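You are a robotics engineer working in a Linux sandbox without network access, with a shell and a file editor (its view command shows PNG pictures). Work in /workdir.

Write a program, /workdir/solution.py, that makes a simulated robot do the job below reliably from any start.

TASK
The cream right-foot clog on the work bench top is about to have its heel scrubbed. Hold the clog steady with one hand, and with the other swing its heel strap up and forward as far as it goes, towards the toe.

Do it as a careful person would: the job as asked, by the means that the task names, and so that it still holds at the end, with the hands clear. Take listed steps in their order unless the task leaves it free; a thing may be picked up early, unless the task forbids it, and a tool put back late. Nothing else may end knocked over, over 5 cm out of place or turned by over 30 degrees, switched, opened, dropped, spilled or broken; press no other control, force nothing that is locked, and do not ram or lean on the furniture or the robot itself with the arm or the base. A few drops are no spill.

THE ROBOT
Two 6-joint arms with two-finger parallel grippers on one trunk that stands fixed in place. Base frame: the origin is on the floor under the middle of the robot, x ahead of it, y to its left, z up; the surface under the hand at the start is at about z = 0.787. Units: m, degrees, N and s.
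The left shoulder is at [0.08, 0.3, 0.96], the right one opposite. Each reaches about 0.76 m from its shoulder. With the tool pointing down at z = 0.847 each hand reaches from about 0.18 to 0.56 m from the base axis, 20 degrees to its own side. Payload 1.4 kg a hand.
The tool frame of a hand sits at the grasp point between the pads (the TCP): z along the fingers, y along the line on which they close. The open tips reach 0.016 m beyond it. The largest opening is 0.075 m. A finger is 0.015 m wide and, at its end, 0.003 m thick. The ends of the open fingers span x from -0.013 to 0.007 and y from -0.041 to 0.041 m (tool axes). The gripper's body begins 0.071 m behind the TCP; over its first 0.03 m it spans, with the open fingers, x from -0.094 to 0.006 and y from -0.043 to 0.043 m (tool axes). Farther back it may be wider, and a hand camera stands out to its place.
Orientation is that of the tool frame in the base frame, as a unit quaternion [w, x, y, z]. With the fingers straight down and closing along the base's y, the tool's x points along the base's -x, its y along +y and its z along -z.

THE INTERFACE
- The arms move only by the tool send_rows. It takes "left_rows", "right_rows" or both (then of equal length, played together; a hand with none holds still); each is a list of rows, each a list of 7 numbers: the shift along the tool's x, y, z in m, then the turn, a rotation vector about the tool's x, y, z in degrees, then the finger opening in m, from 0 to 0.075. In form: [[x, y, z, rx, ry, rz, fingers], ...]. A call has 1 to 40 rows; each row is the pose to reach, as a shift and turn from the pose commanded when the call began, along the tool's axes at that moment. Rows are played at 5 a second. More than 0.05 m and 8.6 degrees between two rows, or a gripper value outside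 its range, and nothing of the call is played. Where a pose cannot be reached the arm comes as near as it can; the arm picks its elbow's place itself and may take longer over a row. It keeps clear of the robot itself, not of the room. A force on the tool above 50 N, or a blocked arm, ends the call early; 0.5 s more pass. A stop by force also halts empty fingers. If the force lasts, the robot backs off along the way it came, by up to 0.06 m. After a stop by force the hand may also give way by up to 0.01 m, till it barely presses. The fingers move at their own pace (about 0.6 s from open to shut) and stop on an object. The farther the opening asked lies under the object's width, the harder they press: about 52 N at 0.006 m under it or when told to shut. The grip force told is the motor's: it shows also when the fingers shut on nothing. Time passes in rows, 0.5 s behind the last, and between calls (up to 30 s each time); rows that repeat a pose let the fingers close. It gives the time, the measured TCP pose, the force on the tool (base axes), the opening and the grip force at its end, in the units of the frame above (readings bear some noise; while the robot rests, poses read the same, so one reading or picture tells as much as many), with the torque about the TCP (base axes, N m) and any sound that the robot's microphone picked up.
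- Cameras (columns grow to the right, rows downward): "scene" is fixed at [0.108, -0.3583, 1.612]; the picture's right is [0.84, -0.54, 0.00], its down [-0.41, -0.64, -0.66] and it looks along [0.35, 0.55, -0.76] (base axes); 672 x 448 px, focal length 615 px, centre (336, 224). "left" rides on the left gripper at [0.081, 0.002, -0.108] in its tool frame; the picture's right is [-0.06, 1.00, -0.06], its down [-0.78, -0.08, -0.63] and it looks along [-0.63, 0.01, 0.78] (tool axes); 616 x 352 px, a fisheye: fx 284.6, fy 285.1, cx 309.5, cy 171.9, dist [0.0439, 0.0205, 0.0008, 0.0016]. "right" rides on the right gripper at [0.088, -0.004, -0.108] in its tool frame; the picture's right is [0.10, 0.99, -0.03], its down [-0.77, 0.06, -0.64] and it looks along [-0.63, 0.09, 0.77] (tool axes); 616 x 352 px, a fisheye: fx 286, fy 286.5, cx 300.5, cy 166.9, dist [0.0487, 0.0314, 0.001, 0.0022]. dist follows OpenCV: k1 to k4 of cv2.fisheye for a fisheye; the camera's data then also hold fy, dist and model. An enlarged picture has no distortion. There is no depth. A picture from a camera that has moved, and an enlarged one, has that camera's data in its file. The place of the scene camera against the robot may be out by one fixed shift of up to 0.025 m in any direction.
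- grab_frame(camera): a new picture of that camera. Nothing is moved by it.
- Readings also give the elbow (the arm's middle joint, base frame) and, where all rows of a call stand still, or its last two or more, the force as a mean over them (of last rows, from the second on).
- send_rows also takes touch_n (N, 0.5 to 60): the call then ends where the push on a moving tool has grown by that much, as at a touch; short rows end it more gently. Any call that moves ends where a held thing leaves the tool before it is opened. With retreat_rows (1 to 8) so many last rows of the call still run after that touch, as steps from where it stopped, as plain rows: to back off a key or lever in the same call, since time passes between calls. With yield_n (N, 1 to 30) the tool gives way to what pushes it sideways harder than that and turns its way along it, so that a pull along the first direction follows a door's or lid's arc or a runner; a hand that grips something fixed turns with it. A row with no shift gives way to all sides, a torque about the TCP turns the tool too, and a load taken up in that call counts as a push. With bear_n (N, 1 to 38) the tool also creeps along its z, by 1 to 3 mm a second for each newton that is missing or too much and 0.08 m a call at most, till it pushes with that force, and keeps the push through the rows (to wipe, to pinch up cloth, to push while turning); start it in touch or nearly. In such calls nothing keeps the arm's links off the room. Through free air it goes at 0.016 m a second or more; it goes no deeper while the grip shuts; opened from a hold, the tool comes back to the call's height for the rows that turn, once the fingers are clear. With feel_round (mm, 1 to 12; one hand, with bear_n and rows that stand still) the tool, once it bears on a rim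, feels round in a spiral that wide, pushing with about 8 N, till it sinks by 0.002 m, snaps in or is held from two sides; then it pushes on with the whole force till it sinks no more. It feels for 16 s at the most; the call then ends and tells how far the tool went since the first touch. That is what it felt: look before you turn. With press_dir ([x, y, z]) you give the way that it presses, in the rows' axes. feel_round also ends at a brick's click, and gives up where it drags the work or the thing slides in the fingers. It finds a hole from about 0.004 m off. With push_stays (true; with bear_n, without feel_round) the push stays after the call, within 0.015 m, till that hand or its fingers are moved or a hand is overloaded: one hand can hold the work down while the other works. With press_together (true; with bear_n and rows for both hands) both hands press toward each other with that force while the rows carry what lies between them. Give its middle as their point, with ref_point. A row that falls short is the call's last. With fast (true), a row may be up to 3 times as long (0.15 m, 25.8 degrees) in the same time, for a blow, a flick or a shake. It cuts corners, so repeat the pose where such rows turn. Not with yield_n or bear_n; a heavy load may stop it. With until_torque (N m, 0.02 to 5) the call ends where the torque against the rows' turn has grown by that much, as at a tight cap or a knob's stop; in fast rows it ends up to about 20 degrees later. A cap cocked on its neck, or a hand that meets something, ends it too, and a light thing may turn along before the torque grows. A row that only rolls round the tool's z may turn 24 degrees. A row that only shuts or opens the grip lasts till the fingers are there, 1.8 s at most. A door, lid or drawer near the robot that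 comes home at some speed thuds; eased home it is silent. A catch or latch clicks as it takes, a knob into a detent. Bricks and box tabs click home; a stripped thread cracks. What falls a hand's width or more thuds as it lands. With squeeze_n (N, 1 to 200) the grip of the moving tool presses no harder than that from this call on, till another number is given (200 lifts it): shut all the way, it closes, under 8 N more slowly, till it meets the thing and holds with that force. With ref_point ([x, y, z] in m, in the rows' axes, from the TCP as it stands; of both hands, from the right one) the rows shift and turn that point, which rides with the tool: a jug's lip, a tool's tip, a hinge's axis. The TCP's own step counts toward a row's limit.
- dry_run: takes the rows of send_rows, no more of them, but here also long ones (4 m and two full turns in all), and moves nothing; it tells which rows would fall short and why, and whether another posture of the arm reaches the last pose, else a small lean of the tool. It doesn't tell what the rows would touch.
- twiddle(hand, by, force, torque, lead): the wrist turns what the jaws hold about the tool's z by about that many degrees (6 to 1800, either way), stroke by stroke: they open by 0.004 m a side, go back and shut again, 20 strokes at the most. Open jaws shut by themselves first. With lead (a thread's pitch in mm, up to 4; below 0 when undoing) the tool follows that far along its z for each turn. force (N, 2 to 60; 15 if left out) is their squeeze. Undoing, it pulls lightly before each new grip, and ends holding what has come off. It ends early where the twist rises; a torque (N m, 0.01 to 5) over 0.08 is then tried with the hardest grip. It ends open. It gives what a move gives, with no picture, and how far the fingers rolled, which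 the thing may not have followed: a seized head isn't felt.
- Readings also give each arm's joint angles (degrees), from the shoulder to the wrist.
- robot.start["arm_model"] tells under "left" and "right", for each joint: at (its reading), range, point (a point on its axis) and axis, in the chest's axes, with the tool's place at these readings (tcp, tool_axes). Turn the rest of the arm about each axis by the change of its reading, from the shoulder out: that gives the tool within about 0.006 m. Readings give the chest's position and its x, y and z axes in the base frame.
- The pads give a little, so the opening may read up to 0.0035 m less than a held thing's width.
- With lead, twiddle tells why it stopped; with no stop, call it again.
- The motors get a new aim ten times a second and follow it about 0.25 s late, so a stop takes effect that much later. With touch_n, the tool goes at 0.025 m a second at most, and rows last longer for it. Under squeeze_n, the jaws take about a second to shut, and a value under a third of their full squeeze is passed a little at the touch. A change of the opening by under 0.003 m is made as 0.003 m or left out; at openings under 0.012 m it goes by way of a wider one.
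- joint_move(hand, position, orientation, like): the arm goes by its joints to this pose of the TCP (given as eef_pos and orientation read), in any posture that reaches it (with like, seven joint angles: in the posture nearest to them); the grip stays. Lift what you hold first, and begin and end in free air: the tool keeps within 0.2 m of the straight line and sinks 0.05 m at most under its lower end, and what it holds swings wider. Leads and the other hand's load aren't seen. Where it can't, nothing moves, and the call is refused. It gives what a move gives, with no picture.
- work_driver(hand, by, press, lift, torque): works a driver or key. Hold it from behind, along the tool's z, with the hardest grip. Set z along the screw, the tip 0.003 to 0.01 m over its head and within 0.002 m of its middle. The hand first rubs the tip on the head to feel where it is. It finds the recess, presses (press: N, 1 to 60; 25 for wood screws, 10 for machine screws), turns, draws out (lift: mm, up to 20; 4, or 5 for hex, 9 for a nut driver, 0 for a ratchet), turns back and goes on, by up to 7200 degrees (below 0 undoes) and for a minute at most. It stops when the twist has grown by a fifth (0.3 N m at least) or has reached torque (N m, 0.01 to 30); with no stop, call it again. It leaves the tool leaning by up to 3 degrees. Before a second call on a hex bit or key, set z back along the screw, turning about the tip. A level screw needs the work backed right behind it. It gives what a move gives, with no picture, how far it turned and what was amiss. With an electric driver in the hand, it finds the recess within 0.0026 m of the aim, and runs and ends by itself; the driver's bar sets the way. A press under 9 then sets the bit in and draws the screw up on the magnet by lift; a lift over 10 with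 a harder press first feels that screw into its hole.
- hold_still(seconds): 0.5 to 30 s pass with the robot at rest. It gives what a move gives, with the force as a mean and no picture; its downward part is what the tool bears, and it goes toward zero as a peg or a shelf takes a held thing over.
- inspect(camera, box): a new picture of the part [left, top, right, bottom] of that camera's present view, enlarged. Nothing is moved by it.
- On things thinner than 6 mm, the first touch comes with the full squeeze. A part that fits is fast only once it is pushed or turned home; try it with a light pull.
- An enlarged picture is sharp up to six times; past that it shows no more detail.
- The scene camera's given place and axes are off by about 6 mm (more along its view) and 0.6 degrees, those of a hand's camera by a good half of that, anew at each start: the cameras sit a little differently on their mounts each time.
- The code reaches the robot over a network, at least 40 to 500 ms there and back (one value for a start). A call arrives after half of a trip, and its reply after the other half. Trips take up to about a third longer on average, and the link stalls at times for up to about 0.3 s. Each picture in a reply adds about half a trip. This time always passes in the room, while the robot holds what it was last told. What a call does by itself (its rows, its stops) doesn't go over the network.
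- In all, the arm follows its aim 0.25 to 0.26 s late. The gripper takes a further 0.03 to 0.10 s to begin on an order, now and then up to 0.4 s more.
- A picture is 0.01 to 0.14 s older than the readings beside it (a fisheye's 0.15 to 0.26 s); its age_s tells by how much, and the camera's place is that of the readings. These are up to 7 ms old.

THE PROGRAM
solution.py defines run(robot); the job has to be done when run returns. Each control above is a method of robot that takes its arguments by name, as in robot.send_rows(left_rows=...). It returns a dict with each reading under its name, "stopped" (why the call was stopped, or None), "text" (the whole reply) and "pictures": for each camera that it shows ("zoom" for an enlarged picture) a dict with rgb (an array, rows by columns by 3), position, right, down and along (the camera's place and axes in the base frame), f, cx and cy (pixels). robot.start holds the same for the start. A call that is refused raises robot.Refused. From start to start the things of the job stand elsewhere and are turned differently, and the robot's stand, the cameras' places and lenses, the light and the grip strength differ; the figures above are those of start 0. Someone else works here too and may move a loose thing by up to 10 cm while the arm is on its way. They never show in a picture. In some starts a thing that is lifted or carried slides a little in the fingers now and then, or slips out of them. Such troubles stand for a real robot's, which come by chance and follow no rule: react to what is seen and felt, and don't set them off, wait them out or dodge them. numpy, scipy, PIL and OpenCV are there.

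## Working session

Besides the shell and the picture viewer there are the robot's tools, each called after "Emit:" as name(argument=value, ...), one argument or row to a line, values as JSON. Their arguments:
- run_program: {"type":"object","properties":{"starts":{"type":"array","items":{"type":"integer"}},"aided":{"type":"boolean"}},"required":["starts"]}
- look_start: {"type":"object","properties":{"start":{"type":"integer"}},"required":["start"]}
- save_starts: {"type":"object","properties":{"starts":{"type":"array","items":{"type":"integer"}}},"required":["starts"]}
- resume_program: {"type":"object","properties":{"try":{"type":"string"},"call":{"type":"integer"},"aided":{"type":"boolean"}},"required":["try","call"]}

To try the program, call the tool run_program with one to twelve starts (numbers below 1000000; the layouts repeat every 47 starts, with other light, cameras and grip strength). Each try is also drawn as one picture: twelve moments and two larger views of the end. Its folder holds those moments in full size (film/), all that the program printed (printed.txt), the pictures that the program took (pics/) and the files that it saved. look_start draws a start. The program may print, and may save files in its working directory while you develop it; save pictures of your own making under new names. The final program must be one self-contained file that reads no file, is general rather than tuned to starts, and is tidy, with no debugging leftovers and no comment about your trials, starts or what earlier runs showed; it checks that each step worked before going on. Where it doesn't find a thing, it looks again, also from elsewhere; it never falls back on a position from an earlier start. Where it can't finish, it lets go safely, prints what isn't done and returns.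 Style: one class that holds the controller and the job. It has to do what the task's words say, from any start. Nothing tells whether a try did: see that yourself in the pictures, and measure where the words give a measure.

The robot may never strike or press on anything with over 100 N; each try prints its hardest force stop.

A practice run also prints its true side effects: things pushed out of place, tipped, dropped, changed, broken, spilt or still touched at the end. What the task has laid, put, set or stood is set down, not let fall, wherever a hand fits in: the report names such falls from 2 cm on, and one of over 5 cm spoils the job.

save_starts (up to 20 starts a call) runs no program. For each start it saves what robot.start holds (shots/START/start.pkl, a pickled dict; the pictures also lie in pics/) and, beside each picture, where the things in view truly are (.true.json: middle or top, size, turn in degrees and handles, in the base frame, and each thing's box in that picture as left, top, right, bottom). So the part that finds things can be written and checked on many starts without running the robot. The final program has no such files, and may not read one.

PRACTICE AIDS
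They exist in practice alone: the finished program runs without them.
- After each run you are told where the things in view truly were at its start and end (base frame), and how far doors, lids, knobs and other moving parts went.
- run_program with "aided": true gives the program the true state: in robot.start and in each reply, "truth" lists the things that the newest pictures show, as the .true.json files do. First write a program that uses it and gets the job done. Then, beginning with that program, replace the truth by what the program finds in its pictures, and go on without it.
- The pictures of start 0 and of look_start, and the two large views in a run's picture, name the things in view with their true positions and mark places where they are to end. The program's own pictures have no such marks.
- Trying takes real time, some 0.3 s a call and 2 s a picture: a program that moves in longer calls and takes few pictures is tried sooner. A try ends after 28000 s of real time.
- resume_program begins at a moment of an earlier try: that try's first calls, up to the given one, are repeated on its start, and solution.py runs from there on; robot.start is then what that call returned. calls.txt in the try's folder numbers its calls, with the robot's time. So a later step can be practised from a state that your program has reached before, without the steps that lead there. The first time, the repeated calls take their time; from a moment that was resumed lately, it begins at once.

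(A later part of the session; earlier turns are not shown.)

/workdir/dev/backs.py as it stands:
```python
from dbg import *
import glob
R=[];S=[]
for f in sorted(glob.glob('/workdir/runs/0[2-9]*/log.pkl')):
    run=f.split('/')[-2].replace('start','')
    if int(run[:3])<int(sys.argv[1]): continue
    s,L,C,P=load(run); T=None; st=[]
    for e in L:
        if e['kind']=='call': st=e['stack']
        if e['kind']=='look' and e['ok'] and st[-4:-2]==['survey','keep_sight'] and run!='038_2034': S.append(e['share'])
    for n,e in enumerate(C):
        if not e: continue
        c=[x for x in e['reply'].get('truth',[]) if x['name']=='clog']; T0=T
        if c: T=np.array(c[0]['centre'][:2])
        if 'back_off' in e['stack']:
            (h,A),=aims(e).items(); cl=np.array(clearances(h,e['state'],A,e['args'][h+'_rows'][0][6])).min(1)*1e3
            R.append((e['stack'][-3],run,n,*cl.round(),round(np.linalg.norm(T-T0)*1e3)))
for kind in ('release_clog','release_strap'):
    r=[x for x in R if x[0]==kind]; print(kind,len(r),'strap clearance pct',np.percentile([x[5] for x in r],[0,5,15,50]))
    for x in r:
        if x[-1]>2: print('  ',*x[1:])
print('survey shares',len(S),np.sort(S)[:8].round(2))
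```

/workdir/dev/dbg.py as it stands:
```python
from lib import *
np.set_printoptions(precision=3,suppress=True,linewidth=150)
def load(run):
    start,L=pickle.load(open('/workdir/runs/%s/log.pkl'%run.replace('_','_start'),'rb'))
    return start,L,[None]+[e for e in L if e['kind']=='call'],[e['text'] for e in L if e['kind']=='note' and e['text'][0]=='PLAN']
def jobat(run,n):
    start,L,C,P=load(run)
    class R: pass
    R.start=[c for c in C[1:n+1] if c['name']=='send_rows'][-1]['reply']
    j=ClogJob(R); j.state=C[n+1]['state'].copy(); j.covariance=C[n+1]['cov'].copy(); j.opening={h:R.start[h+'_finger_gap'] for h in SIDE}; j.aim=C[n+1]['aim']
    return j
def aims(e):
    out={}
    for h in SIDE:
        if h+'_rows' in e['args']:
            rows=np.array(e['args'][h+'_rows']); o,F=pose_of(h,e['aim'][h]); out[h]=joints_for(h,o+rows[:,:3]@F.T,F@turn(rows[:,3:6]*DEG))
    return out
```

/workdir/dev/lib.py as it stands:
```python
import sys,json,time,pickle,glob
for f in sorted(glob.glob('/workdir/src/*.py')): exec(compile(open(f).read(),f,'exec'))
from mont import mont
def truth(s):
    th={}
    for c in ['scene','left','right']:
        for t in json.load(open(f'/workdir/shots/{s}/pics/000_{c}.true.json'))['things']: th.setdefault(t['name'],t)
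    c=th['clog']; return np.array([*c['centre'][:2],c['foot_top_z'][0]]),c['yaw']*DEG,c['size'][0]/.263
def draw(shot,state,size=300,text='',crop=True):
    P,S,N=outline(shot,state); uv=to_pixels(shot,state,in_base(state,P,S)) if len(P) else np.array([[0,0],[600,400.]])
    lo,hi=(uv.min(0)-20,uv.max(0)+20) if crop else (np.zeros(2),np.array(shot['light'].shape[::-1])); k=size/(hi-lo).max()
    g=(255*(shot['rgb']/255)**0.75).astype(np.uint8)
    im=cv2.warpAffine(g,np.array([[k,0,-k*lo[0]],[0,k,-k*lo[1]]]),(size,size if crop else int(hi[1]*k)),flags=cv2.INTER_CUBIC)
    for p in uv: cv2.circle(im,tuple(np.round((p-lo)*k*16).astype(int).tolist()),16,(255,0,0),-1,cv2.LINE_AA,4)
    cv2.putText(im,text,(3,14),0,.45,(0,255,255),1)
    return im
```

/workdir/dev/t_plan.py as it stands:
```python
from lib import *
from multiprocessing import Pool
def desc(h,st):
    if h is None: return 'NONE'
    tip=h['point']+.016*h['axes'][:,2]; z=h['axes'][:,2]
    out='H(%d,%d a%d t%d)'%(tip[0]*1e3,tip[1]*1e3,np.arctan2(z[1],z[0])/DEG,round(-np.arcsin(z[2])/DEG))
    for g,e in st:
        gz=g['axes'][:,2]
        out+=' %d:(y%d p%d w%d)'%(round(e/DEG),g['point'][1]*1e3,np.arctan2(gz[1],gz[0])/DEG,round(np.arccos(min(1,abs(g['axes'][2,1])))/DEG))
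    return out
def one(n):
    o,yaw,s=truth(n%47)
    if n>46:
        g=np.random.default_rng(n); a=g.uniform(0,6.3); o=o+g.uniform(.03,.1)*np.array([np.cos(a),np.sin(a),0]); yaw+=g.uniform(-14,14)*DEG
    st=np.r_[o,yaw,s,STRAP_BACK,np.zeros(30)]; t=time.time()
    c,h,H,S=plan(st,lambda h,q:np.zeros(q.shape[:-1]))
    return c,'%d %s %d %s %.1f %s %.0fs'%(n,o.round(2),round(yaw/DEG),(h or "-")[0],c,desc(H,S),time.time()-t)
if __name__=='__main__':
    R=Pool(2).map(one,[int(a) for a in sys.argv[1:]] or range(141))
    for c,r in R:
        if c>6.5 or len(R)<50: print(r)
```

Emit:
run_program(
  starts=[2034,113,66,86,2012,2024,2025,2008,2037,2038,2039,2040],
  aided=true,
)

```text
start 2034: the program ran to its end; ended at 200 s after 124 calls; force stops 0; side effects: none; picture: runs/039_start2034/film.png
truly, at the start (base frame, m): clog middle [0.613, 0.154, 0.773], turned 146.0 degrees; right heel strap middle [0.676, 0.114, 0.799], turned to 22.0 degrees (shut 8.0, open 135.0)
truly, at the end (base frame, m): clog middle [0.616, 0.155, 0.773], turned 146.0 degrees; right heel strap middle [0.603, 0.166, 0.818], turned to 135.0 degrees (shut 8.0, open 135.0)
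truly, parts that move: right heel strap turns from 8 (shut) to 135 (open) degrees: 22 at the start, 22 to 135 on the way, 135 at the end; brush drawer slides from 0 (shut) to 321 (open) mm: 0 at the start, 0 to 0 on the way, 0 at the end; polish drawer slides from 0 (shut) to 321 (open) mm: 0 at the start, 0 to 0 on the way, 0 at the end; flip lid turns from 0 (shut) to 175 (open) degrees: 172 at the start, 172 to 172 on the way, 172 at the end
Setback: the right hand's place is out of reach
The heel strap is right forward.

start 113: the program ran to its end; ended at 191 s after 100 calls; force stops 0; side effects: none; picture: runs/039_start113/film.png
truly, at the start (base frame, m): clog middle [0.671, -0.143, 0.78], turned -113.0 degrees; right heel strap middle [0.699, -0.071, 0.806], turned to 22.0 degrees (shut 8.0, open 135.0); polish drawer middle [0.553, -0.184, 0.623], slid to 0.0 (shut 0.0, open 0.33)
truly, at the end (base frame, m): clog middle [0.66, -0.067, 0.78], turned -120.0 degrees; right heel strap middle [0.65, -0.081, 0.825], turned to 135.0 degrees (shut 8.0, open 135.0)
truly, parts that move: right heel strap turns from 8 (shut) to 135 (open) degrees: 22 at the start, 21.9 to 135 on the way, 135 at the end; polish drawer slides from 0 (shut) to 330 (open) mm: 0 at the start, 0 to 0 on the way, 0 at the end; flip lid turns from 0 (shut) to 175 (open) degrees: 172 at the start, 172 to 172 on the way, 172 at the end
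Setback: the clog isn't seen where it was
The heel strap is right forward.

start 66: the program ran to its end; ended at 150 s after 92 calls; force stops 0; side effects: none; picture: runs/039_start66/film.png
truly, at the start (base frame, m): clog middle [0.671, -0.143, 0.78], turned -113.0 degrees; right heel strap middle [0.699, -0.071, 0.806], turned to 22.0 degrees (shut 8.0, open 135.0); polish drawer middle [0.553, -0.184, 0.623], slid to 0.0 (shut 0.0, open 0.33)
truly, at the end (base frame, m): clog middle [0.669, -0.142, 0.78], turned -115.0 degrees; right heel strap middle [0.659, -0.157, 0.825], turned to 135.0 degrees (shut 8.0, open 135.0)
truly, parts that move: right heel strap turns from 8 (shut) to 135 (open) degrees: 22 at the start, 21.8 to 135 on the way, 135 at the end; polish drawer slides from 0 (shut) to 330 (open) mm: 0 at the start, 0 to 0 on the way, 0 at the end; flip lid turns from 0 (shut) to 175 (open) degrees: 172 at the start, 172 to 172 on the way, 172 at the end
The heel strap is right forward.

start 86: the program ran to its end; ended at 227 s after 120 calls; force stops 0; side effects: none; picture: runs/039_start86/film.png
truly, at the start (base frame, m): clog middle [0.545, -0.131, 0.744], turned 166.0 degrees; right heel strap middle [0.617, -0.147, 0.769], turned to 22.0 degrees (shut 8.0, open 135.0); polish drawer middle [0.567, -0.249, 0.591], slid to 0.0 (shut 0.0, open 0.316)
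truly, at the end (base frame, m): clog middle [0.624, -0.1, 0.744], turned 167.0 degrees; right heel strap middle [0.608, -0.094, 0.787], turned to 135.0 degrees (shut 8.0, open 135.0)
truly, parts that move: right heel strap turns from 8 (shut) to 135 (open) degrees: 22 at the start, 21.1 to 135 on the way, 135 at the end; polish drawer slides from 0 (shut) to 316 (open) mm: 0 at the start, 0 to 0 on the way, 0 at the end; brush drawer slides from 0 (shut) to 316 (open) mm: 44.4 at the start, 44.4 to 44.4 on the way, 44.4 at the end
Setback: the clog isn't seen where it was
The heel strap is right forward.

start 2012: the program ran to its end; ended at 261 s after 149 calls; force stops 1, the hardest at 80 N; side effects: none; picture: runs/039_start2012/film.png
truly, at the start (base frame, m): clog middle [0.55, -0.067, 0.706], turned -150.0 degrees; right heel strap middle [0.615, -0.027, 0.732], turned to 22.0 degrees (shut 8.0, open 135.0)
truly, at the end (base frame, m): clog middle [0.536, -0.08, 0.706], turned -158.0 degrees; right heel strap middle [0.519, -0.085, 0.751], turned to 135.0 degrees (shut 8.0, open 135.0)
truly, parts that move: right heel strap turns from 8 (shut) to 135 (open) degrees: 22 at the start, 22 to 135 on the way, 135 at the end; brush drawer slides from 0 (shut) to 331 (open) mm: 60.3 at the start, 60.3 to 60.3 on the way, 60.3 at the end; flip lid turns from 0 (shut) to 175 (open) degrees: 172 at the start, 172 to 172 on the way, 172 at the end
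Setback: stopped in row 2 (left hand): the force on the tool passed its limit at 80 N (the readings are from after the stop); the commanded pose is now the measured one
The heel strap is right forward.

start 2024: the program ran to its end; ended at 193 s after 128 calls; force stops 0; side effects: none; picture: runs/039_start2024/film.png
truly, at the start (base frame, m): clog middle [0.456, -0.203, 0.67], turned 100.0 degrees; right heel strap middle [0.471, -0.275, 0.695], turned to 22.0 degrees (shut 8.0, open 135.0)
truly, at the end (base frame, m): clog middle [0.45, -0.199, 0.67], turned 105.0 degrees; right heel strap middle [0.448, -0.183, 0.714], turned to 135.0 degrees (shut 8.0, open 135.0)
truly, parts that move: right heel strap turns from 8 (shut) to 135 (open) degrees: 22 at the start, 22 to 135 on the way, 135 at the end; polish drawer slides from 0 (shut) to 314 (open) mm: 0 at the start, 0 to 0 on the way, 0 at the end; brush drawer slides from 0 (shut) to 314 (open) mm: 0 at the start, 0 to 0 on the way, 0 at the end
Setback: out of reach, approached as far as the arm can: row 6 (row 6: the arm would meet the robot's body; short by 0.012 m and 0.0 degrees)
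The heel strap is right forward.

start 2025: the program ran to its end; ended at 186 s after 98 calls; force stops 0; side effects: none; picture: runs/039_start2025/film.png
truly, at the start (base frame, m): clog middle [0.407, -0.185, 0.753], turned -27.0 degrees; right heel strap middle [0.332, -0.15, 0.781], turned to 22.0 degrees (shut 8.0, open 135.0); polish drawer middle [0.496, -0.301, 0.595], slid to 0.0 (shut 0.0, open 0.358)
truly, at the end (base frame, m): clog middle [0.431, -0.269, 0.753], turned -33.0 degrees; right heel strap middle [0.445, -0.281, 0.802], turned to 135.0 degrees (shut 8.0, open 135.0)
truly, parts that move: right heel strap turns from 8 (shut) to 135 (open) degrees: 22 at the start, 22 to 135 on the way, 135 at the end; polish drawer slides from 0 (shut) to 358 (open) mm: 0 at the start, 0 to 0 on the way, 0 at the end
Setback: the clog isn't seen where it was
The heel strap is right forward.

start 2008: the program ran to its end; ended at 171 s after 91 calls; force stops 0; side effects: none; picture: runs/039_start2008/film.png
truly, at the start (base frame, m): clog middle [0.409, -0.228, 0.788], turned 110.0 degrees; right heel strap middle [0.439, -0.305, 0.817], turned to 22.0 degrees (shut 8.0, open 135.0)
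truly, at the end (base frame, m): clog middle [0.419, -0.231, 0.788], turned 119.0 degrees; right heel strap middle [0.412, -0.214, 0.838], turned to 135.0 degrees (shut 8.0, open 135.0)
truly, parts that move: right heel strap turns from 8 (shut) to 135 (open) degrees: 22 at the start, 22 to 135 on the way, 135 at the end; polish drawer slides from 0 (shut) to 358 (open) mm: 0 at the start, 0 to 0 on the way, 0 at the end
The heel strap is right forward.

start 2037: the program ran to its end; ended at 150 s after 92 calls; force stops 0; side effects: none; picture: runs/039_start2037/film.png
truly, at the start (base frame, m): clog middle [0.593, -0.047, 0.77], turned 139.0 degrees; right heel strap middle [0.656, -0.098, 0.798], turned to 22.0 degrees (shut 8.0, open 135.0)
truly, at the end (base frame, m): clog middle [0.594, -0.048, 0.77], turned 139.0 degrees; right heel strap middle [0.582, -0.034, 0.819], turned to 135.0 degrees (shut 8.0, open 135.0)
truly, parts that move: right heel strap turns from 8 (shut) to 135 (open) degrees: 22 at the start, 22 to 135 on the way, 135 at the end; polish drawer slides from 0 (shut) to 350 (open) mm: 0 at the start, 0 to 0 on the way, 0 at the end; brush drawer slides from 0 (shut) to 350 (open) mm: 59.4 at the start, 59.4 to 59.4 on the way, 59.4 at the end
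The heel strap is right forward.

start 2038: the program ran to its end; ended at 172 s after 92 calls; force stops 0; side effects: none; picture: runs/039_start2038/film.png
truly, at the start (base frame, m): clog middle [0.472, -0.096, 0.671], turned -106.0 degrees; right heel strap middle [0.49, -0.025, 0.696], turned to 22.0 degrees (shut 8.0, open 135.0)
truly, at the end (base frame, m): clog middle [0.472, -0.095, 0.671], turned -107.0 degrees; right heel strap middle [0.466, -0.11, 0.715], turned to 135.0 degrees (shut 8.0, open 135.0)
truly, parts that move: right heel strap turns from 8 (shut) to 135 (open) degrees: 22 at the start, 22 to 135 on the way, 135 at the end; polish drawer slides from 0 (shut) to 315 (open) mm: 0 at the start, 0 to 0 on the way, 0 at the end; brush drawer slides from 0 (shut) to 315 (open) mm: 0 at the start, 0 to 0 on the way, 0 at the end
Setback: out of reach, approached as far as the arm can: row 5 (row 5: the arm would meet the robot's body; short by 0.016 m and 0.0 degrees)
The heel strap is right forward.

start 2039: the program ran to its end; ended at 140 s after 92 calls; force stops 0; side effects: none; picture: runs/039_start2039/film.png
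truly, at the start (base frame, m): clog middle [0.411, -0.136, 0.77], turned -120.0 degrees; right heel strap middle [0.451, -0.063, 0.799], turned to 22.0 degrees (shut 8.0, open 135.0); polish drawer middle [0.483, -0.296, 0.609], slid to 0.0 (shut 0.0, open 0.358)
truly, at the end (base frame, m): clog middle [0.411, -0.137, 0.77], turned -121.0 degrees; right heel strap middle [0.399, -0.152, 0.82], turned to 135.0 degrees (shut 8.0, open 135.0)
truly, parts that move: right heel strap turns from 8 (shut) to 135 (open) degrees: 22 at the start, 22 to 135 on the way, 135 at the end; polish drawer slides from 0 (shut) to 358 (open) mm: 0 at the start, 0 to 0 on the way, 0 at the end; brush drawer slides from 0 (shut) to 358 (open) mm: 51 at the start, 51 to 51 on the way, 51 at the end
The heel strap is right forward.

start 2040: the program ran to its end; ended at 183 s after 95 calls; force stops 0; side effects: none; picture: runs/039_start2040/film.png
truly, at the start (base frame, m): clog middle [0.671, -0.143, 0.78], turned -113.0 degrees; right heel strap middle [0.699, -0.071, 0.806], turned to 22.0 degrees (shut 8.0, open 135.0); polish drawer middle [0.553, -0.184, 0.623], slid to 0.0 (shut 0.0, open 0.33)
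truly, at the end (base frame, m): clog middle [0.672, -0.142, 0.78], turned -115.0 degrees; right heel strap middle [0.663, -0.157, 0.825], turned to 135.0 degrees (shut 8.0, open 135.0)
truly, parts that move: right heel strap turns from 8 (shut) to 135 (open) degrees: 22 at the start, 22 to 135 on the way, 135 at the end; polish drawer slides from 0 (shut) to 330 (open) mm: 0 at the start, 0 to 0 on the way, 0 at the end; flip lid turns from 0 (shut) to 175 (open) degrees: 172 at the start, 172 to 172 on the way, 172 at the end
The heel strap is right forward.
```

```bash
cd /workdir && export OMP_NUM_THREADS=1 OPENBLAS_NUM_THREADS=1 && LIM=900 python3 dev/sum.py $(ls -dv runs/039_*); cd dev; python3 backs.py 39
```

```text
66: r 5.3 H(4,0 a140 t50) 80:(y-41 p63 w10) [s86 tilt0 mv0 yw0 tq0.6 F14 g19-19] l 3.3 H(-111,-8 a87 t26) 135:(y-30 p54 w0) [s135 tilt1 mv3 yw2 tq0.7 F11 g21-21] <90 off [4]> <92 off [4]> | fit0.63 T0.9 est135 true135 n92 149s
86: l 7.1 H(4,0 a160 t50) 80:(y34 p-85 w20) [s83 tilt1 mv1 yw0 tq0.5 F14 g18-18] r 3.0 H(-115,7 a-102 t26) 109:(y-41 p73 w20) 135:(y-29 p74 w0) (50 travel MOVED 83 1) (51 BADLOOK left 0.04) <51 clog isn't seen where it was> l 8.7 H(62,0 a160 t50) 109:(y38 p-77 w0) 135:(y26 p-69 w10) [s110 tilt0 mv0 yw0 tq0.5 F7 g18-18] [s135 tilt2 mv2 yw1 tq0.5 F10 g19-20] <118 off [82, 1]> <120 off [82, 1]> | fit0.67 T0.8 est134 true135 n120 226s
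113: r 6.1 H(4,0 a140 t50) 80:(y-41 p73 w0) [s82 tilt0 mv0 yw0 tq0.7 F14 g20-20] l 4.1 H(-108,-9 a72 t18) 108:(y-41 p63 w10) 135:(y-29 p64 w10) (50 travel MOVED 77 -7) (51 BADLOOK right 0.01) <51 clog isn't seen where it was> l 2.4 H(-115,2 a50 t18) 135:(y-29 p74 w10) [s135 tilt1 mv1 yw0 tq0.9 F16 g20-21] <98 off [73, 0]> <100 off [73, 0]> | fit0.65 T0.5 est135 true135 n100 190s
2008: l 5.2 H(4,0 a160 t50) 80:(y40 p-47 w0) [s82 tilt3 mv3 yw3 tq2.4 F13 g21-21] l 3.0 H(51,0 a140 t20) 135:(y30 p-39 w10) [s135 tilt3 mv9 yw9 tq2.1 F16 g22-23] (80 set_fingers MOVED 5 0) <89 off [9]> <91 off [9]> | fit0.78 T2.5 est133 true135 n91 171s
2012: r 5.4 H(4,0 a180 t50) 80:(y-40 p83 w0) [s82 tilt0 mv2 yw2 tq2.1 F14 g20-22] l 3.5 H(-123,1 a100 t18) 107:(y-41 p61 w30) 135:(y-32 p23 w10) [s87 tilt3 mv18 yw6 tq1.0 F14 g18-19] <76 stopped in row 2 (left hand): force on tool passed its limit> l 2.9 H(-115,-7 a102 t26) 111:(y36 p-43 w20) 135:(y-26 p23 w10) (111 set_fingers MOVED 4 0) [s116 tilt2 mv2 yw1 tq1.6 F12 g20-20] [s135 tilt1 mv2 yw3 tq1.8 F16 g20-22] <147 off [19]> <149 off [19]> | fit0.63 T2.5 est134 true135 n149 261s
2024: l 7.0 H(4,0 a160 t35) 80:(y36 p-44 w0) [s86 tilt2 mv3 yw4 tq1.7 F9 g19-19] r 3.1 H(-113,0 a-35 t26) 110:(y35 p-53 w20) 135:(y29 p-59 w10) [s116 tilt0 mv0 yw0 tq1.4 F12 g19-20] (78 set_fingers MOVED 4 2) <79 out of reach, approached as far as arm can: row 6 (row 6: ar> r 1.3 H(-113,0 a-35 t26) 135:(y17 p-24 w10) [s135 tilt0 mv4 yw4 tq1.5 F13 g19-20] <126 off [7]> <128 off [7]> | fit0.80 T2.5 est133 true135 n128 193s
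2025: r 3.0 H(4,0 a59 t65) 80:(y38 p-77 w0) [s84 tilt0 mv0 yw1 tq1.4 F14 g20-21] (47 travel MOVED 87 -8) (48 BADLOOK left 0.18) <48 clog isn't seen where it was> l 1.0 H(-112,4 a-55 t26) 135:(y-30 p54 w10) [s135 tilt2 mv3 yw2 tq1.2 F15 g22-23] <96 off [88, 4]> <98 off [88, 4]> | fit0.69 T1.5 est133 true135 n98 185s
2034: l 7.3 H(4,0 a180 t50) 65:(y37 p-87 w10) 80:(y38 p-77 w0) [s79 tilt0 mv0 yw0 tq0.7 F9 g17-17] [s88 tilt0 mv1 yw0 tq0.6 F8 g18-18] r 3.6 H(-108,9 a-72 t18) 135:(y29 p-59 w10) <73 right hand's place is out of reach> l 3.9 H(44,0 a160 t20) 135:(y28 p-69 w10) [s135 tilt1 mv3 yw2 tq0.6 F22 g20-20] <122 off [2]> <124 off [2]> | fit0.64 T1.1 est135 true135 n124 200s
2037: l 5.3 H(4,0 a180 t50) 80:(y38 p-77 w0) [s85 tilt0 mv1 yw0 tq0.2 F9 g20-20] l 3.3 H(51,0 a140 t20) 135:(y29 p-49 w10) [s135 tilt0 mv1 yw0 tq0.2 F13 g22-22] <90 off [1]> <92 off [1]> | fit0.49 T0.6 est135 true135 n92 149s
2038: r 3.8 H(4,0 a180 t50) 80:(y-39 p29 w10) [s80 tilt0 mv1 yw1 tq0.4 F11 g19-19] l 1.5 H(-112,3 a14 t26) 135:(y-29 p64 w10) [s135 tilt1 mv2 yw1 tq0.7 F8 g20-20] <83 out of reach, approached as far as arm can: row 5 (row 5: ar> <90 off [2]> <92 off [2]> | fit0.70 T0.3 est134 true135 n92 171s
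2039: r 2.8 H(4,0 a180 t50) 80:(y-42 p53 w0) [s82 tilt0 mv0 yw0 tq0.4 F7 g21-21] l 1.4 H(-111,-4 a20 t26) 135:(y-32 p14 w0) [s135 tilt0 mv1 yw1 tq0.5 F11 g22-22] <90 off [1]> <92 off [1]> | fit0.78 T0.6 est134 true135 n92 140s
2040: r 5.6 H(4,0 a140 t50) 80:(y-41 p73 w0) [s85 tilt0 mv1 yw1 tq1.4 F18 g19-20] l 3.2 H(-118,0 a85 t18) 135:(y-30 p54 w0) [s135 tilt0 mv0 yw1 tq1.5 F11 g21-21] <93 off [4]> <95 off [4]> | fit0.58 T1.7 est134 true135 n95 183s
release_clog 27 strap clearance pct [ 1.   3.3  8.5 31. ]
release_strap 29 strap clearance pct [-3.  -1.6  0.2  5. ]
   039_2024 79 8.0 4.0 -1.0 3
survey shares 83 [0.8  0.82 0.85 0.87 0.87 0.88 0.88 0.88]
```

```bash
cd /workdir && cat build.sh && wc -l src/*.py && cat src/d_job.py
```

```text
#!/bin/sh
# usage: build.sh dev|final
cd /workdir
if [ "$1" = dev ]; then cat src/*.py dev/wrap.py > solution.py; else cat src/*.py | grep -v '^ *self\.note = ' > solution.py; fi
python3 -c "import ast;ast.parse(open('/workdir/solution.py').read())" && wc solution.py
  229 src/a_geom.py
  253 src/b_vision.py
  302 src/c_plan.py
  487 src/d_job.py
 1271 total
# The job.
PARKED = np.array([0, 0, 75, 75, 0, 0]) * DEG
USUAL_LAG = np.array([0.2, 0.6, 0.4, 0.3, 0.3, 0.25]) * DEG
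FAIR_FIT, GOOD_FIT, SURE_FIT = 0.4, 0.5, 0.65
ATTEMPTS, MOST_SHIFTS = 20, 8
EASY_REACH = np.array([0.45, 0.0])
SWING_STEP, OVERSWING = 8 * DEG, 6 * DEG
SLACK = 3.5 * DEG  # how far the strap stays behind the hand's readings for each N m
ASKEW, LONGEST_TURN = 14 * DEG, 15 * DEG


class ClogJob:
    """The controller and the job. A step that doesn't work raises RuntimeError; the hands then let go and try anew."""

    def __init__(self, robot):
        self.robot = robot
        self.reply = robot.start
        self.aim = {hand: self.joints(hand) for hand in SIDE}
        self.lag = {hand: np.outer([-1, 1], USUAL_LAG) for hand in SIDE}
        self.opening = {hand: WIDE_OPEN for hand in SIDE}
        self.refusals = {hand: 0 for hand in SIDE}
        self.last_view = {hand: self.joints(hand) for hand in SIDE}
        self.state, self.covariance = FIRST_GUESS.copy(), np.diag(FIRST_SPREAD ** 2)
        self.rng = np.random.default_rng(0)
        self.holding = self.gripping = self.hold = self.held_at = None
        self.torque = 1.0
        self.lost, self.surveyed = True, False
        self.overview = make_shot("scene", self.reply["pictures"]["scene"], self.reply)
        self.first_yaw, self.found_at = None, []
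        self.under_way, self.failures = None, []
        self.shifts = self.swings_to_stop = 0

    # Moving

    def joints(self, hand):
        return read_joints(self.reply, hand)

    def pose(self, hand, q=None):
        """The tool's true pose at joint readings q, by default the present ones."""
        return pose_of(hand, (self.joints(hand) if q is None else q) + self.state[OFFSET[hand]])

    def send(self, aims, pace=1.0):
        """Leads the aim of one arm, or of both together, through joint angles that are given by hand."""
        paths, count = {}, 1
        for hand, path in aims.items():
            corners = np.vstack([self.aim[hand], np.clip(path, JOINT_LOW, JOINT_HIGH)])
            fine = np.concatenate([np.linspace(a, b, 30) for a, b in zip(corners, corners[1:])])
            position, axes = pose_of(hand, fine)
            turns = Rotation.from_matrix(inverse(axes[:-1]) @ axes[1:]).magnitude()
            shifts = np.linalg.norm(np.diff(position, axis=0), axis=1)
            length = np.r_[0, np.cumsum(np.maximum(shifts / 0.035, turns / (7 * DEG)))] / pace
            paths[hand], count = (length, fine), max(count, 1 + int(length[-1]))
        for shares in np.array_split(np.r_[1:count + 1, count] / count, 1 + count // 40):
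            rows, steps = {}, {}
            for hand, (length, fine) in paths.items():
                steps[hand] = np.stack([np.interp(shares * length[-1], length, angles) for angles in fine.T], -1)
                (origin, frame), (position, axes) = pose_of(hand, self.aim[hand]), pose_of(hand, steps[hand])
                rows[hand + "_rows"] = np.c_[(position - origin) @ frame,
                                             Rotation.from_matrix(frame.T @ axes).as_rotvec(degrees=True),
                                             np.full(len(shares), self.opening[hand])].tolist()
            self.reply = self.robot.send_rows(**rows)
            trouble = re.search(r"(stopped in|out of reach.*?) row (\d+).*", self.reply["text"])
            last = min(int(trouble[2]), len(shares)) - 1 if trouble else -1
            for hand in aims:
                let_go = self.reply["stopped"] or trouble and hand not in (self.holding, self.gripping)
                self.aim[hand] = self.joints(hand) if let_go else steps[hand][last]
            if trouble or self.reply["stopped"]:
                raise RuntimeError(self.reply["stopped"] or trouble[0])

    def lead(self, hand, change):
        """How far the aim has to be ahead of joints that move this way, against their friction."""
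        back, forth = self.lag[hand]
        return (forth + back) / 2 + (forth - back) / 2 * np.tanh(change / (0.04 * DEG))

    def move(self, hand, path, pace=1.0):
        """Moves through free air, and learns from where the joints come to rest how they lag."""
        path = np.atleast_2d(path)
        changes = np.diff(path, axis=0, prepend=[self.joints(hand)])
        self.send({hand: path + self.lead(hand, changes)}, pace)
        lag = np.clip(self.aim[hand] - self.joints(hand), -2.5 * DEG, 2.5 * DEG)
        self.lag[hand] += 0.8 * (np.outer([-1, 1], changes[-1]) > 0.06 * DEG) * (lag - self.lag[hand])

    def glide(self, hand, goal):
        """Moves the tool in a straight line to the pose at joint readings `goal`."""
        (start, start_axes), (end, end_axes) = pose_of(hand, self.joints(hand)), pose_of(hand, goal)
        share = np.linspace(0, 1, 5)[1:, None]
        axes = start_axes @ turn(share * Rotation.from_matrix(start_axes.T @ end_axes).as_rotvec())
        self.move(hand, joints_for(hand, start + share * (end - start), axes), 0.25)

    def trim(self, hand, goal):
        """Takes out a small miss with the wrist alone, since the large joints stick and then jump."""
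        q = self.joints(hand)
        wrist, error = jacobian(hand, q)[:3, 3:], pose_of(hand, goal)[0] - pose_of(hand, q)[0]
        q[3:] += np.linalg.solve(wrist.T @ wrist + 0.04 ** 2 * np.eye(3), wrist.T @ error)
        self.move(hand, q, 0.25)

    def miss(self, hand, goal):
        return np.linalg.norm(self.pose(hand)[0] - self.pose(hand, goal)[0])

    def set_fingers(self, hand, opening):
        self.opening[hand] = opening
        self.send({hand: self.aim[hand]})

    def gap(self, hand, q, other_q):
        """The gap between the arms as they stand or, if that is less, as the robot takes them to stand."""
        arms = (hand, q), (OTHER[hand], other_q)
        true = gap_between(*(arm_balls(h, joints + self.state[OFFSET[h]], self.opening[h]) for h, joints in arms))
        return np.minimum(true, gap_between(*(arm_balls(h, joints, self.opening[h]) for h, joints in arms)))

    def free_room(self, hand, q):
        """The room between an arm at q and the clog, the bench, the trunk and the other arm."""
        gap = self.gap(hand, q, self.joints(OTHER[hand]))
        return np.min([gap, *clearances(hand, self.state, q, self.opening[hand])], 0)

    def travel(self, hand, goal):
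        """Goes to `goal` along a curve that keeps clear of things."""
        start = self.joints(hand)
        share = np.linspace(0, 1, 16)[1:, None]
        detours = self.rng.normal(size=(250, 6)) * np.outer(np.linspace(0, 0.7, 250), [0.5, 0.7, 0.7, 1, 1, 1])
        vias = (start + goal) / 2 + detours
        paths = (1 - share) ** 2 * start + 2 * share * (1 - share) * vias[:, None] + share ** 2 * goal
        room = self.free_room(hand, paths)
        steps = np.linalg.norm(np.diff(pose_of(hand, paths)[0], axis=1), axis=-1)
        cost = (shortfall(room, 0.01, 0.07) + shortfall(joint_room(paths), 1 * DEG, 6 * DEG)).mean(1) + steps.sum(1)
        best = np.argmin(cost + 0.05 * np.linalg.norm(detours, axis=1))
        needed = min(0.007, self.free_room(hand, start), room[best, -1]) - 0.002 * (1 + self.refusals[hand])
        if room[best].min() < needed:
            self.refusals[hand] += 1
            raise RuntimeError(f"no clear way for the {hand} arm")
        self.refusals[hand] = 0
        try:
            self.move(hand, paths[best])
        except RuntimeError:
            reached = np.linalg.norm(paths[best] - self.joints(hand), axis=1).argmin()
            self.move(hand, np.vstack([start, paths[best, :reached]])[::-1])
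            raise
        self.check_aim(hand, paths[best, -1] - paths[best, -2])

    def check_aim(self, hand, last_change):
        """A stop leaves the arm's own aim off the one kept here; in free air that shows as a lag beyond friction's."""
        if np.abs(self.aim[hand] - self.joints(hand) - USUAL_LAG * np.sign(last_change)).max() > 2 * DEG:
            self.lag[hand] = np.outer([-1, 1], USUAL_LAG)
            self.aim[hand] = self.joints(hand) + self.lead(hand, last_change)

    def upper_hand_first(self):
        """The order in which the arms get out of each other's way; one that has found no way waits for the other."""
        return sorted(SIDE, key=lambda hand: (self.refusals[hand], -self.pose(hand)[0][2]))

    # Seeing

    def shoot(self, camera):
        return make_shot(camera, self.robot.grab_frame(camera=camera)["pictures"][camera], self.reply)

    def doubt(self, index, spread):
        index = np.r_[index]
        self.covariance[index, index] += np.square(spread)

    def look(self, camera):
        """Takes a picture and, if the clog is about where it was thought to be, refines the estimate."""
        shot = self.shoot(camera)
        self.doubt((0, 1, YAW), (0.0015, 0.0015, 0.7 * DEG))
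        if camera in SIDE:
            moved = np.linalg.norm(self.joints(camera) - self.last_view[camera])
            self.doubt(OFFSET[camera], np.interp(moved, [0, 1], [0.1, 0.7]) * DEG)
            self.last_view[camera] = self.joints(camera)
        share, state, covariance = track(shot, self.state, self.covariance, self.rng)
        seen = share >= (FAIR_FIT if self.gripping else GOOD_FIT if self.holding else SURE_FIT)
        if seen:
            self.state, self.covariance = state, covariance
        return seen

    def keep_sight(self, hand):
        if not self.look(hand):
            self.lost = True
            raise RuntimeError("the clog isn't seen where it was")

    def viewpoint(self, hand, others_way=()):
        """Joint readings for a view of the whole clog, out of the way of the other arm and of the scene camera."""
        q = PARKED + self.rng.uniform([-60, -25, -35, -60, -50, -40], [60, 55, 35, 5, 50, 40], (30000, 6)) * DEG
        tcp, axes = self.pose(hand, q)
        sight = self.state[PLACE] + MIDDLE - tcp - apply(axes, [0.085, 0, -0.108])
        cost = (shortfall((unit(sight) * apply(axes, [-0.45, 0, 0.893])).sum(-1), 0.97, 1)
                + ((np.linalg.norm(sight, axis=1) - 0.35) / 0.08) ** 2 + shortfall(-unit(sight)[:, 2], 0.4, 0.7)
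                + shortfall(SIDE[hand] * (tcp[:, 1] - self.state[1]), 0, 0.12) + 0.2 * (q[:, 4:] ** 2).sum(1))
        q, cost = q[np.argsort(cost)[:300]], np.sort(cost)[:300]
        room = np.min([self.free_room(hand, q), *(self.gap(hand, q, other_q) for other_q in others_way)], 0)
        from_clog = arm_balls(hand, q, 0)[0] - self.state[PLACE] - MIDDLE
        aside = np.linalg.norm(np.cross(from_clog, unit(self.overview["axes"] @ self.landmark())), axis=-1).min(-1)
        return q[np.argmin(cost + shortfall(room, 0.06, 0.12) + shortfall(aside, 0, 0.14))]

    def landmark(self):
        """Where the scene camera sees the clog. Unlike its place, that doesn't drift with the arms' calibration."""
        position, axes = camera_pose(self.overview, self.state)
        return (self.state[PLACE] + MIDDLE - position) @ axes

    def way_to(self, landmark):
        """The shift over the bench that takes the clog to a landmark."""
        now, then = np.array([self.landmark(), landmark]) @ self.overview["axes"].T
        return then * now[2] / then[2] - now

    def remember_place(self):
        """Keeps where the clog stood at first and, if it is found elsewhere, where someone else has left it."""
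        distance = np.linalg.norm(self.way_to(self.found_at[0])) if self.found_at else np.inf
        if distance > 0.16 and not self.surveyed:
            self.first_yaw, self.found_at = self.state[YAW], [self.landmark()]
        elif distance > 0.025 and len(self.found_at) == 1 and not self.shifts:
            self.found_at.append(self.landmark())

    def spot(self, shot):
        """Searches one picture for the clog, and tells whether it is there."""
        share, state, covariance = search(shot, self.state, self.covariance, self.rng)
        if share >= SURE_FIT:
            self.state, self.covariance, self.lost = state, covariance, False
            self.doubt((0, 1, 2, YAW), (0.008, 0.008, 0.01, 3 * DEG))
        return share >= SURE_FIT

    def find(self):
        """Searches the whole bench with each camera, and again with the arms raised and turned."""
        if not self.surveyed:
            self.state, self.covariance = FIRST_GUESS.copy(), np.diag(FIRST_SPREAD ** 2)
        for swivel in (None, 0, -22, 25):
            if swivel is not None:
                self.park(swivel * DEG)
            if any(self.spot(self.shoot(camera)) for camera in MOUNT):
                return
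        raise RuntimeError("the clog isn't in sight")

    def survey(self):
        """Measures the clog and its strap with all cameras."""
        if self.lost:
            self.find()
        for hand in self.upper_hand_first():
            self.travel(hand, self.viewpoint(hand))
            self.keep_sight(hand)
        self.look("scene")
        self.remember_place()
        self.surveyed = True

    def park(self, swivel=0.0):
        for hand in 3 * self.upper_hand_first():
            goal = np.r_[SIDE[hand] * swivel, PARKED[1:]]
            if self.miss(hand, goal) > 0.05:
                self.guarded(self.travel, hand, goal)

    # The job

    def dislike(self, hand, q):
        """The added cost of poses like those at which a step has failed."""
        position, axes = pose_of(hand, q)
        cost = np.zeros(q.shape[:-1])
        for place, rotation in (pose_of(*failure) for failure in self.failures if failure[0] == hand):
            apart = ((position - place) ** 2).sum(-1) / 0.03 ** 2 + ((axes - rotation) ** 2).sum((-1, -2)) / 0.5
            cost += 2 * np.exp(-apart)
        return cost

    def stand_before(self, hand, touch, opening):
        """Goes to where the straight way in to a touch begins. An idle other hand steps aside and watches."""
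        other = OTHER[hand]
        way_in = np.array([joints_at(hand, self.state, touch, back) for back in (STAND_OFF, 0)])
        if not self.holding and self.gap(other, self.joints(other), way_in).min() < 0.05:
            self.travel(other, self.viewpoint(other, way_in))
        self.under_way, self.opening[hand] = (hand, way_in[1]), opening
        self.travel(hand, way_in[0])
        if not self.holding:
            self.keep_sight(other)

    def reach_in(self, hand, touch):
        """Goes straight in to a touch, steering by the hand's camera."""
        for back in (0.55 * STAND_OFF, 0.3 * STAND_OFF, 0):
            self.keep_sight(hand)
            goal = joints_at(hand, self.state, touch, back)
            if joint_room(goal + 0.6 * NEARLY_STRETCHED) < 0:
                raise RuntimeError(f"the {hand} hand's place is out of reach")
            self.glide(hand, goal)
        self.keep_sight(hand)
        goal = joints_at(hand, self.state, touch)
        for tolerance in (0.005, 0.008):
            if self.miss(hand, goal) > tolerance:
                self.glide(hand, goal)
        for tolerance in (0.0015, 0.003):
            if tolerance < self.miss(hand, goal) < 0.012:
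                self.trim(hand, goal)
        self.note = f"want miss {1000 * self.miss(hand, goal):.0f}"
        if self.miss(hand, goal) > 0.007:
            raise RuntimeError(f"the {hand} hand doesn't get to its place")

    def holding_aim(self, strength, counterforce=0):
        push = self.hold[strength] * turn(self.state[YAW] * UP) @ self.hold["push"]
        hand, q = self.holding, self.held_at
        aim = lean(hand, q, push + counterforce)
        return q + (aim - q) * bearable_share(hand, q, aim) + self.lead(hand, 0)

    def come_close(self, hand, touch):
        """Brings the shut fingers to just short of their place on the clog."""
        self.stand_before(hand, before_last_step(touch), 0.0)
        self.holding, self.hold = hand, touch
        self.reach_in(hand, before_last_step(touch))

    def shift_clog(self, ways):
        """Moves the clog over the bench in the best of these ways, and tells whether there was one."""
        _, hand, touch, after = plan_shift(self.state, ways, self.dislike)
        if not hand:
            return False
        change = after - self.state
        self.note = f"{'DRAG' if touch['on_strap'] else 'PUSH'} {change[YAW] / DEG:.0f} {np.round(1000 * change[:2])} {hand[0]} x{touch['point'][0] * 1000:.0f} c{_:.1f}"
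        if touch["on_strap"]:
            self.grip_strap(hand, touch)
        else:
            self.come_close(hand, touch)
        self.shifts += 1
        self.state += change
        self.doubt((0, 1, YAW), (0.012, 0.012, 6 * DEG))
        self.glide(hand, joints_at(hand, self.state, touch))
        return True

    def straighten(self):
        """If the clog has been turned since it was first seen, turns it part of the way back. Tells whether it did."""
        askew = (self.first_yaw - self.state[YAW] + np.pi) % (2 * np.pi) - np.pi
        if self.shifts >= MOST_SHIFTS or not ASKEW < abs(askew) < 60 * DEG:
            return False
        change = np.sign(askew) * min(abs(askew) - ASKEW / 3, LONGEST_TURN)
        return self.shift_clog(turning_pushes(self.state, change, self.way_to(self.found_at[-1])))

    def bring_nearer(self):
        """Slides a clog that is out of reach back to its first place, or from there a step toward the robot."""
        back, toward = self.way_to(self.found_at[0]), unit(np.r_[EASY_REACH - self.state[:2], 0])
        if self.shifts >= MOST_SHIFTS or back @ toward < -0.1:
            return False
        return self.shift_clog(slides(self.state, back if back @ toward > 0.02 else 0.04 * toward))

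    def is_displaced(self):
        """The clog stands neither near its first place nor where someone else has left it."""
        self.note = f"off {[round(1000 * np.linalg.norm(self.way_to(place))) for place in self.found_at]}"
        return all(np.linalg.norm(self.way_to(place)) > limit for place, limit in zip(self.found_at, (0.04, 0.016)))

    def put_back(self):
        """If the robot has displaced the clog, slides it near its first place again. Tells whether it did."""
        back = self.way_to(self.found_at[0])
        return self.is_displaced() and self.shift_clog(slides(self.state, back - 0.02 * unit(back)))

    def hold_down(self, hand, hold):
        """Sets the shut fingers on the clog and leans on them lightly."""
        self.come_close(hand, hold)
        self.glide(hand, joints_at(hand, self.state, before_last_step(hold, 0.15)))
        self.held_at = joints_at(hand, self.state, hold)
        self.send({hand: self.holding_aim("light")}, 0.2)
        self.note = f"want rest {np.round(1000 * (self.pose(hand)[0] - self.pose(hand, self.held_at)[0]) @ turn(self.state[YAW] * UP))}"
        self.check_hold()
        self.doubt((0, 1, YAW), (0.003, 0.003, 1.5 * DEG))

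    def check_hold(self):
        """The arm's links bend by a tenth of its lean at most; any more and the fingers have moved."""
        if self.miss(self.holding, self.held_at) > 0.012 + 0.1 * self.miss(self.holding, self.aim[self.holding]):
            self.under_way = self.holding, self.held_at
            raise RuntimeError("the clog isn't held steady")

    def check_grip(self):
        if not 0.014 < self.reply[self.gripping + "_finger_gap"] < 0.034:
            raise RuntimeError("the strap isn't between the fingers")

    def grip_strap(self, hand, grip):
        self.stand_before(hand, grip, GRIP_OPENING)
        self.gripping = hand
        self.reach_in(hand, grip)
        self.set_fingers(hand, 0.0)
        self.check_grip()

    def swing(self, hand, grip, end):
        """Turns the gripped strap about its hinge step by step, leaning harder as long as it lags."""
        def bearing():
            x, _, z = (self.pose(hand)[0] - self.state[PLACE]) @ turn(self.state[YAW] * UP) - HINGE * self.state[SIZE]
            return np.arctan2(z, -x)

        def lean_to(angle, torque):
            there = with_strap_at(self.state, angle)
            q, before = (joints_at(hand, with_strap_at(there, a), grip) for a in (angle, angle - 0.01))
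            force, moment, counterforce = swing_loads(there, self.hold, grip, torque)
            self.under_way = hand, q
            self.send({hand: lean(hand, q, force, moment) + self.lead(hand, q - before),
                       self.holding: self.holding_aim("firm", counterforce)}, 0.4)
            self.note = f"want {angle / DEG:.0f} now {(bearing() - zero) / DEG:.0f} torque {torque:.1f} holder {1000 * self.miss(self.holding, self.held_at):.0f}"
            self.state[STRAP] = np.clip(bearing() - zero - SLACK * torque, start, STRAP_FORWARD)
            self.check_grip()
            self.check_hold()

        start, zero = self.state[STRAP], bearing() - self.state[STRAP]
        self.doubt((0, 1, YAW, STRAP), (0.008, 0.008, 4 * DEG, 10 * DEG))
        lean_to(start, 0.5 * self.torque)
        for angle in np.linspace(start, end, 2 + int((end - start) / SWING_STEP))[1:]:
            lean_to(angle, self.torque)
            behind = angle - (bearing() - zero)
            self.torque = np.clip(self.torque + 5 * behind, 0.3, 2.5)
            if behind > 15 * DEG:
                raise RuntimeError("the strap doesn't follow")
        lean_to(end + SLACK * self.torque + OVERSWING * (end >= STRAP_FORWARD), self.torque)
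        self.swings_to_stop += end >= STRAP_FORWARD

    def back_off(self, hand, first_step=(0, 0, 0)):
        """Draws the fingers straight back, after as much of a first step as leaves them clear of the strap."""
        position, axes = pose_of(hand, self.joints(hand))
        starts = position + np.outer([1, 0.75, 0.5, 0.3, 0.1], first_step)
        lines = starts[:, None] - np.outer(np.linspace(0, STAND_OFF, 8), axes[:, 2])
        paths = kept_in_range(hand, joints_for(hand, lines, axes))
        from_strap = clearances(hand, self.state, paths, self.opening[hand])[2]
        path = paths[np.minimum(from_strap.min(1), 0.008).argmax()]
        free = (joint_room(path + NEARLY_STRETCHED) > 0) & (trunk_room(*arm_balls(hand, path, 0)) > 0)
        self.move(hand, path[:max(4, np.cumprod(free).sum())], 0.4)

    def ease(self, keep_holding=False):
        """Takes the lean off both arms, or all but the holding hand's light one."""
        aims = {hand: self.joints(hand) + self.lead(hand, 0) for hand in SIDE}
        if keep_holding:
            aims[self.holding] = self.holding_aim("light")
        self.send(aims, 0.4)

    def release_strap(self, keep_holding=False):
        hand, self.gripping = self.gripping, None
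        if hand:
            self.guarded(self.ease, keep_holding)
            self.set_fingers(hand, GRIP_OPENING)
            self.back_off(hand)
            self.look(hand)

    def release_clog(self):
        hand, self.holding = self.holding, None
        if hand:
            self.guarded(self.ease)
            self.back_off(hand, -1.2 * turn(self.state[YAW] * UP) @ self.hold["last_step"])
            self.doubt((0, 1, YAW), (0.004, 0.004, 2 * DEG))

    def strap_is_forward(self):
        """The strap has been led to its stop and is seen there; a doubtful look calls for a second push."""
        short = STRAP_FORWARD - self.state[STRAP] + np.sqrt(self.covariance[STRAP, STRAP])
        return self.swings_to_stop > 0 and short < (4 if self.swings_to_stop == 1 else 7) * DEG

    def attempt(self, last):
        """Looks, and does the next part of the job. Tells whether it was seen to be done already."""
        self.survey()
        if not last and self.straighten():
            return False
        if last or self.strap_is_forward():
            return self.strap_is_forward() and (last or not self.put_back())
        cost, holder, hold, strokes = plan(self.state, self.dislike)
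        self.note = ("PLAN", holder or "-", hold, strokes, cost)
        if cost > POOR_PLAN and self.bring_nearer():
            return False
        if not strokes:
            raise RuntimeError("the hands don't reach the clog and its strap")
        self.hold_down(holder, hold)
        for grip, end in strokes:
            self.grip_strap(OTHER[holder], grip)
            self.check_hold()
            self.swing(OTHER[holder], grip, end)
            self.release_strap(keep_holding=True)
        return False

    def guarded(self, step, *arguments):
        try:
            return step(*arguments)
        except (RuntimeError, self.robot.Refused) as trouble:
            print("Setback:", trouble)
            self.note = f"SETBACK {trouble}"
            if self.under_way:
                self.failures.append(self.under_way)
            return False
        finally:
            self.under_way = None

    def run(self):
        if self.spot(self.overview):
            self.remember_place()
        for hand in SIDE:
            self.guarded(self.move, hand, [np.r_[self.joints(hand)[0], (self.joints(hand) + PARKED)[1:] / 2], PARKED])
        for number in range(ATTEMPTS):
            done = self.guarded(self.attempt, number == ATTEMPTS - 1)
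            self.guarded(self.release_strap)
            self.guarded(self.release_clog)
            if done:
                break
        self.guarded(self.park)
        print("The heel strap is right forward." if done else "Not done: the heel strap isn't seen right forward.")
        if self.surveyed and self.is_displaced():
            print("Not done: the clog isn't back in its place.")


def run(robot):
    ClogJob(robot).run()
```

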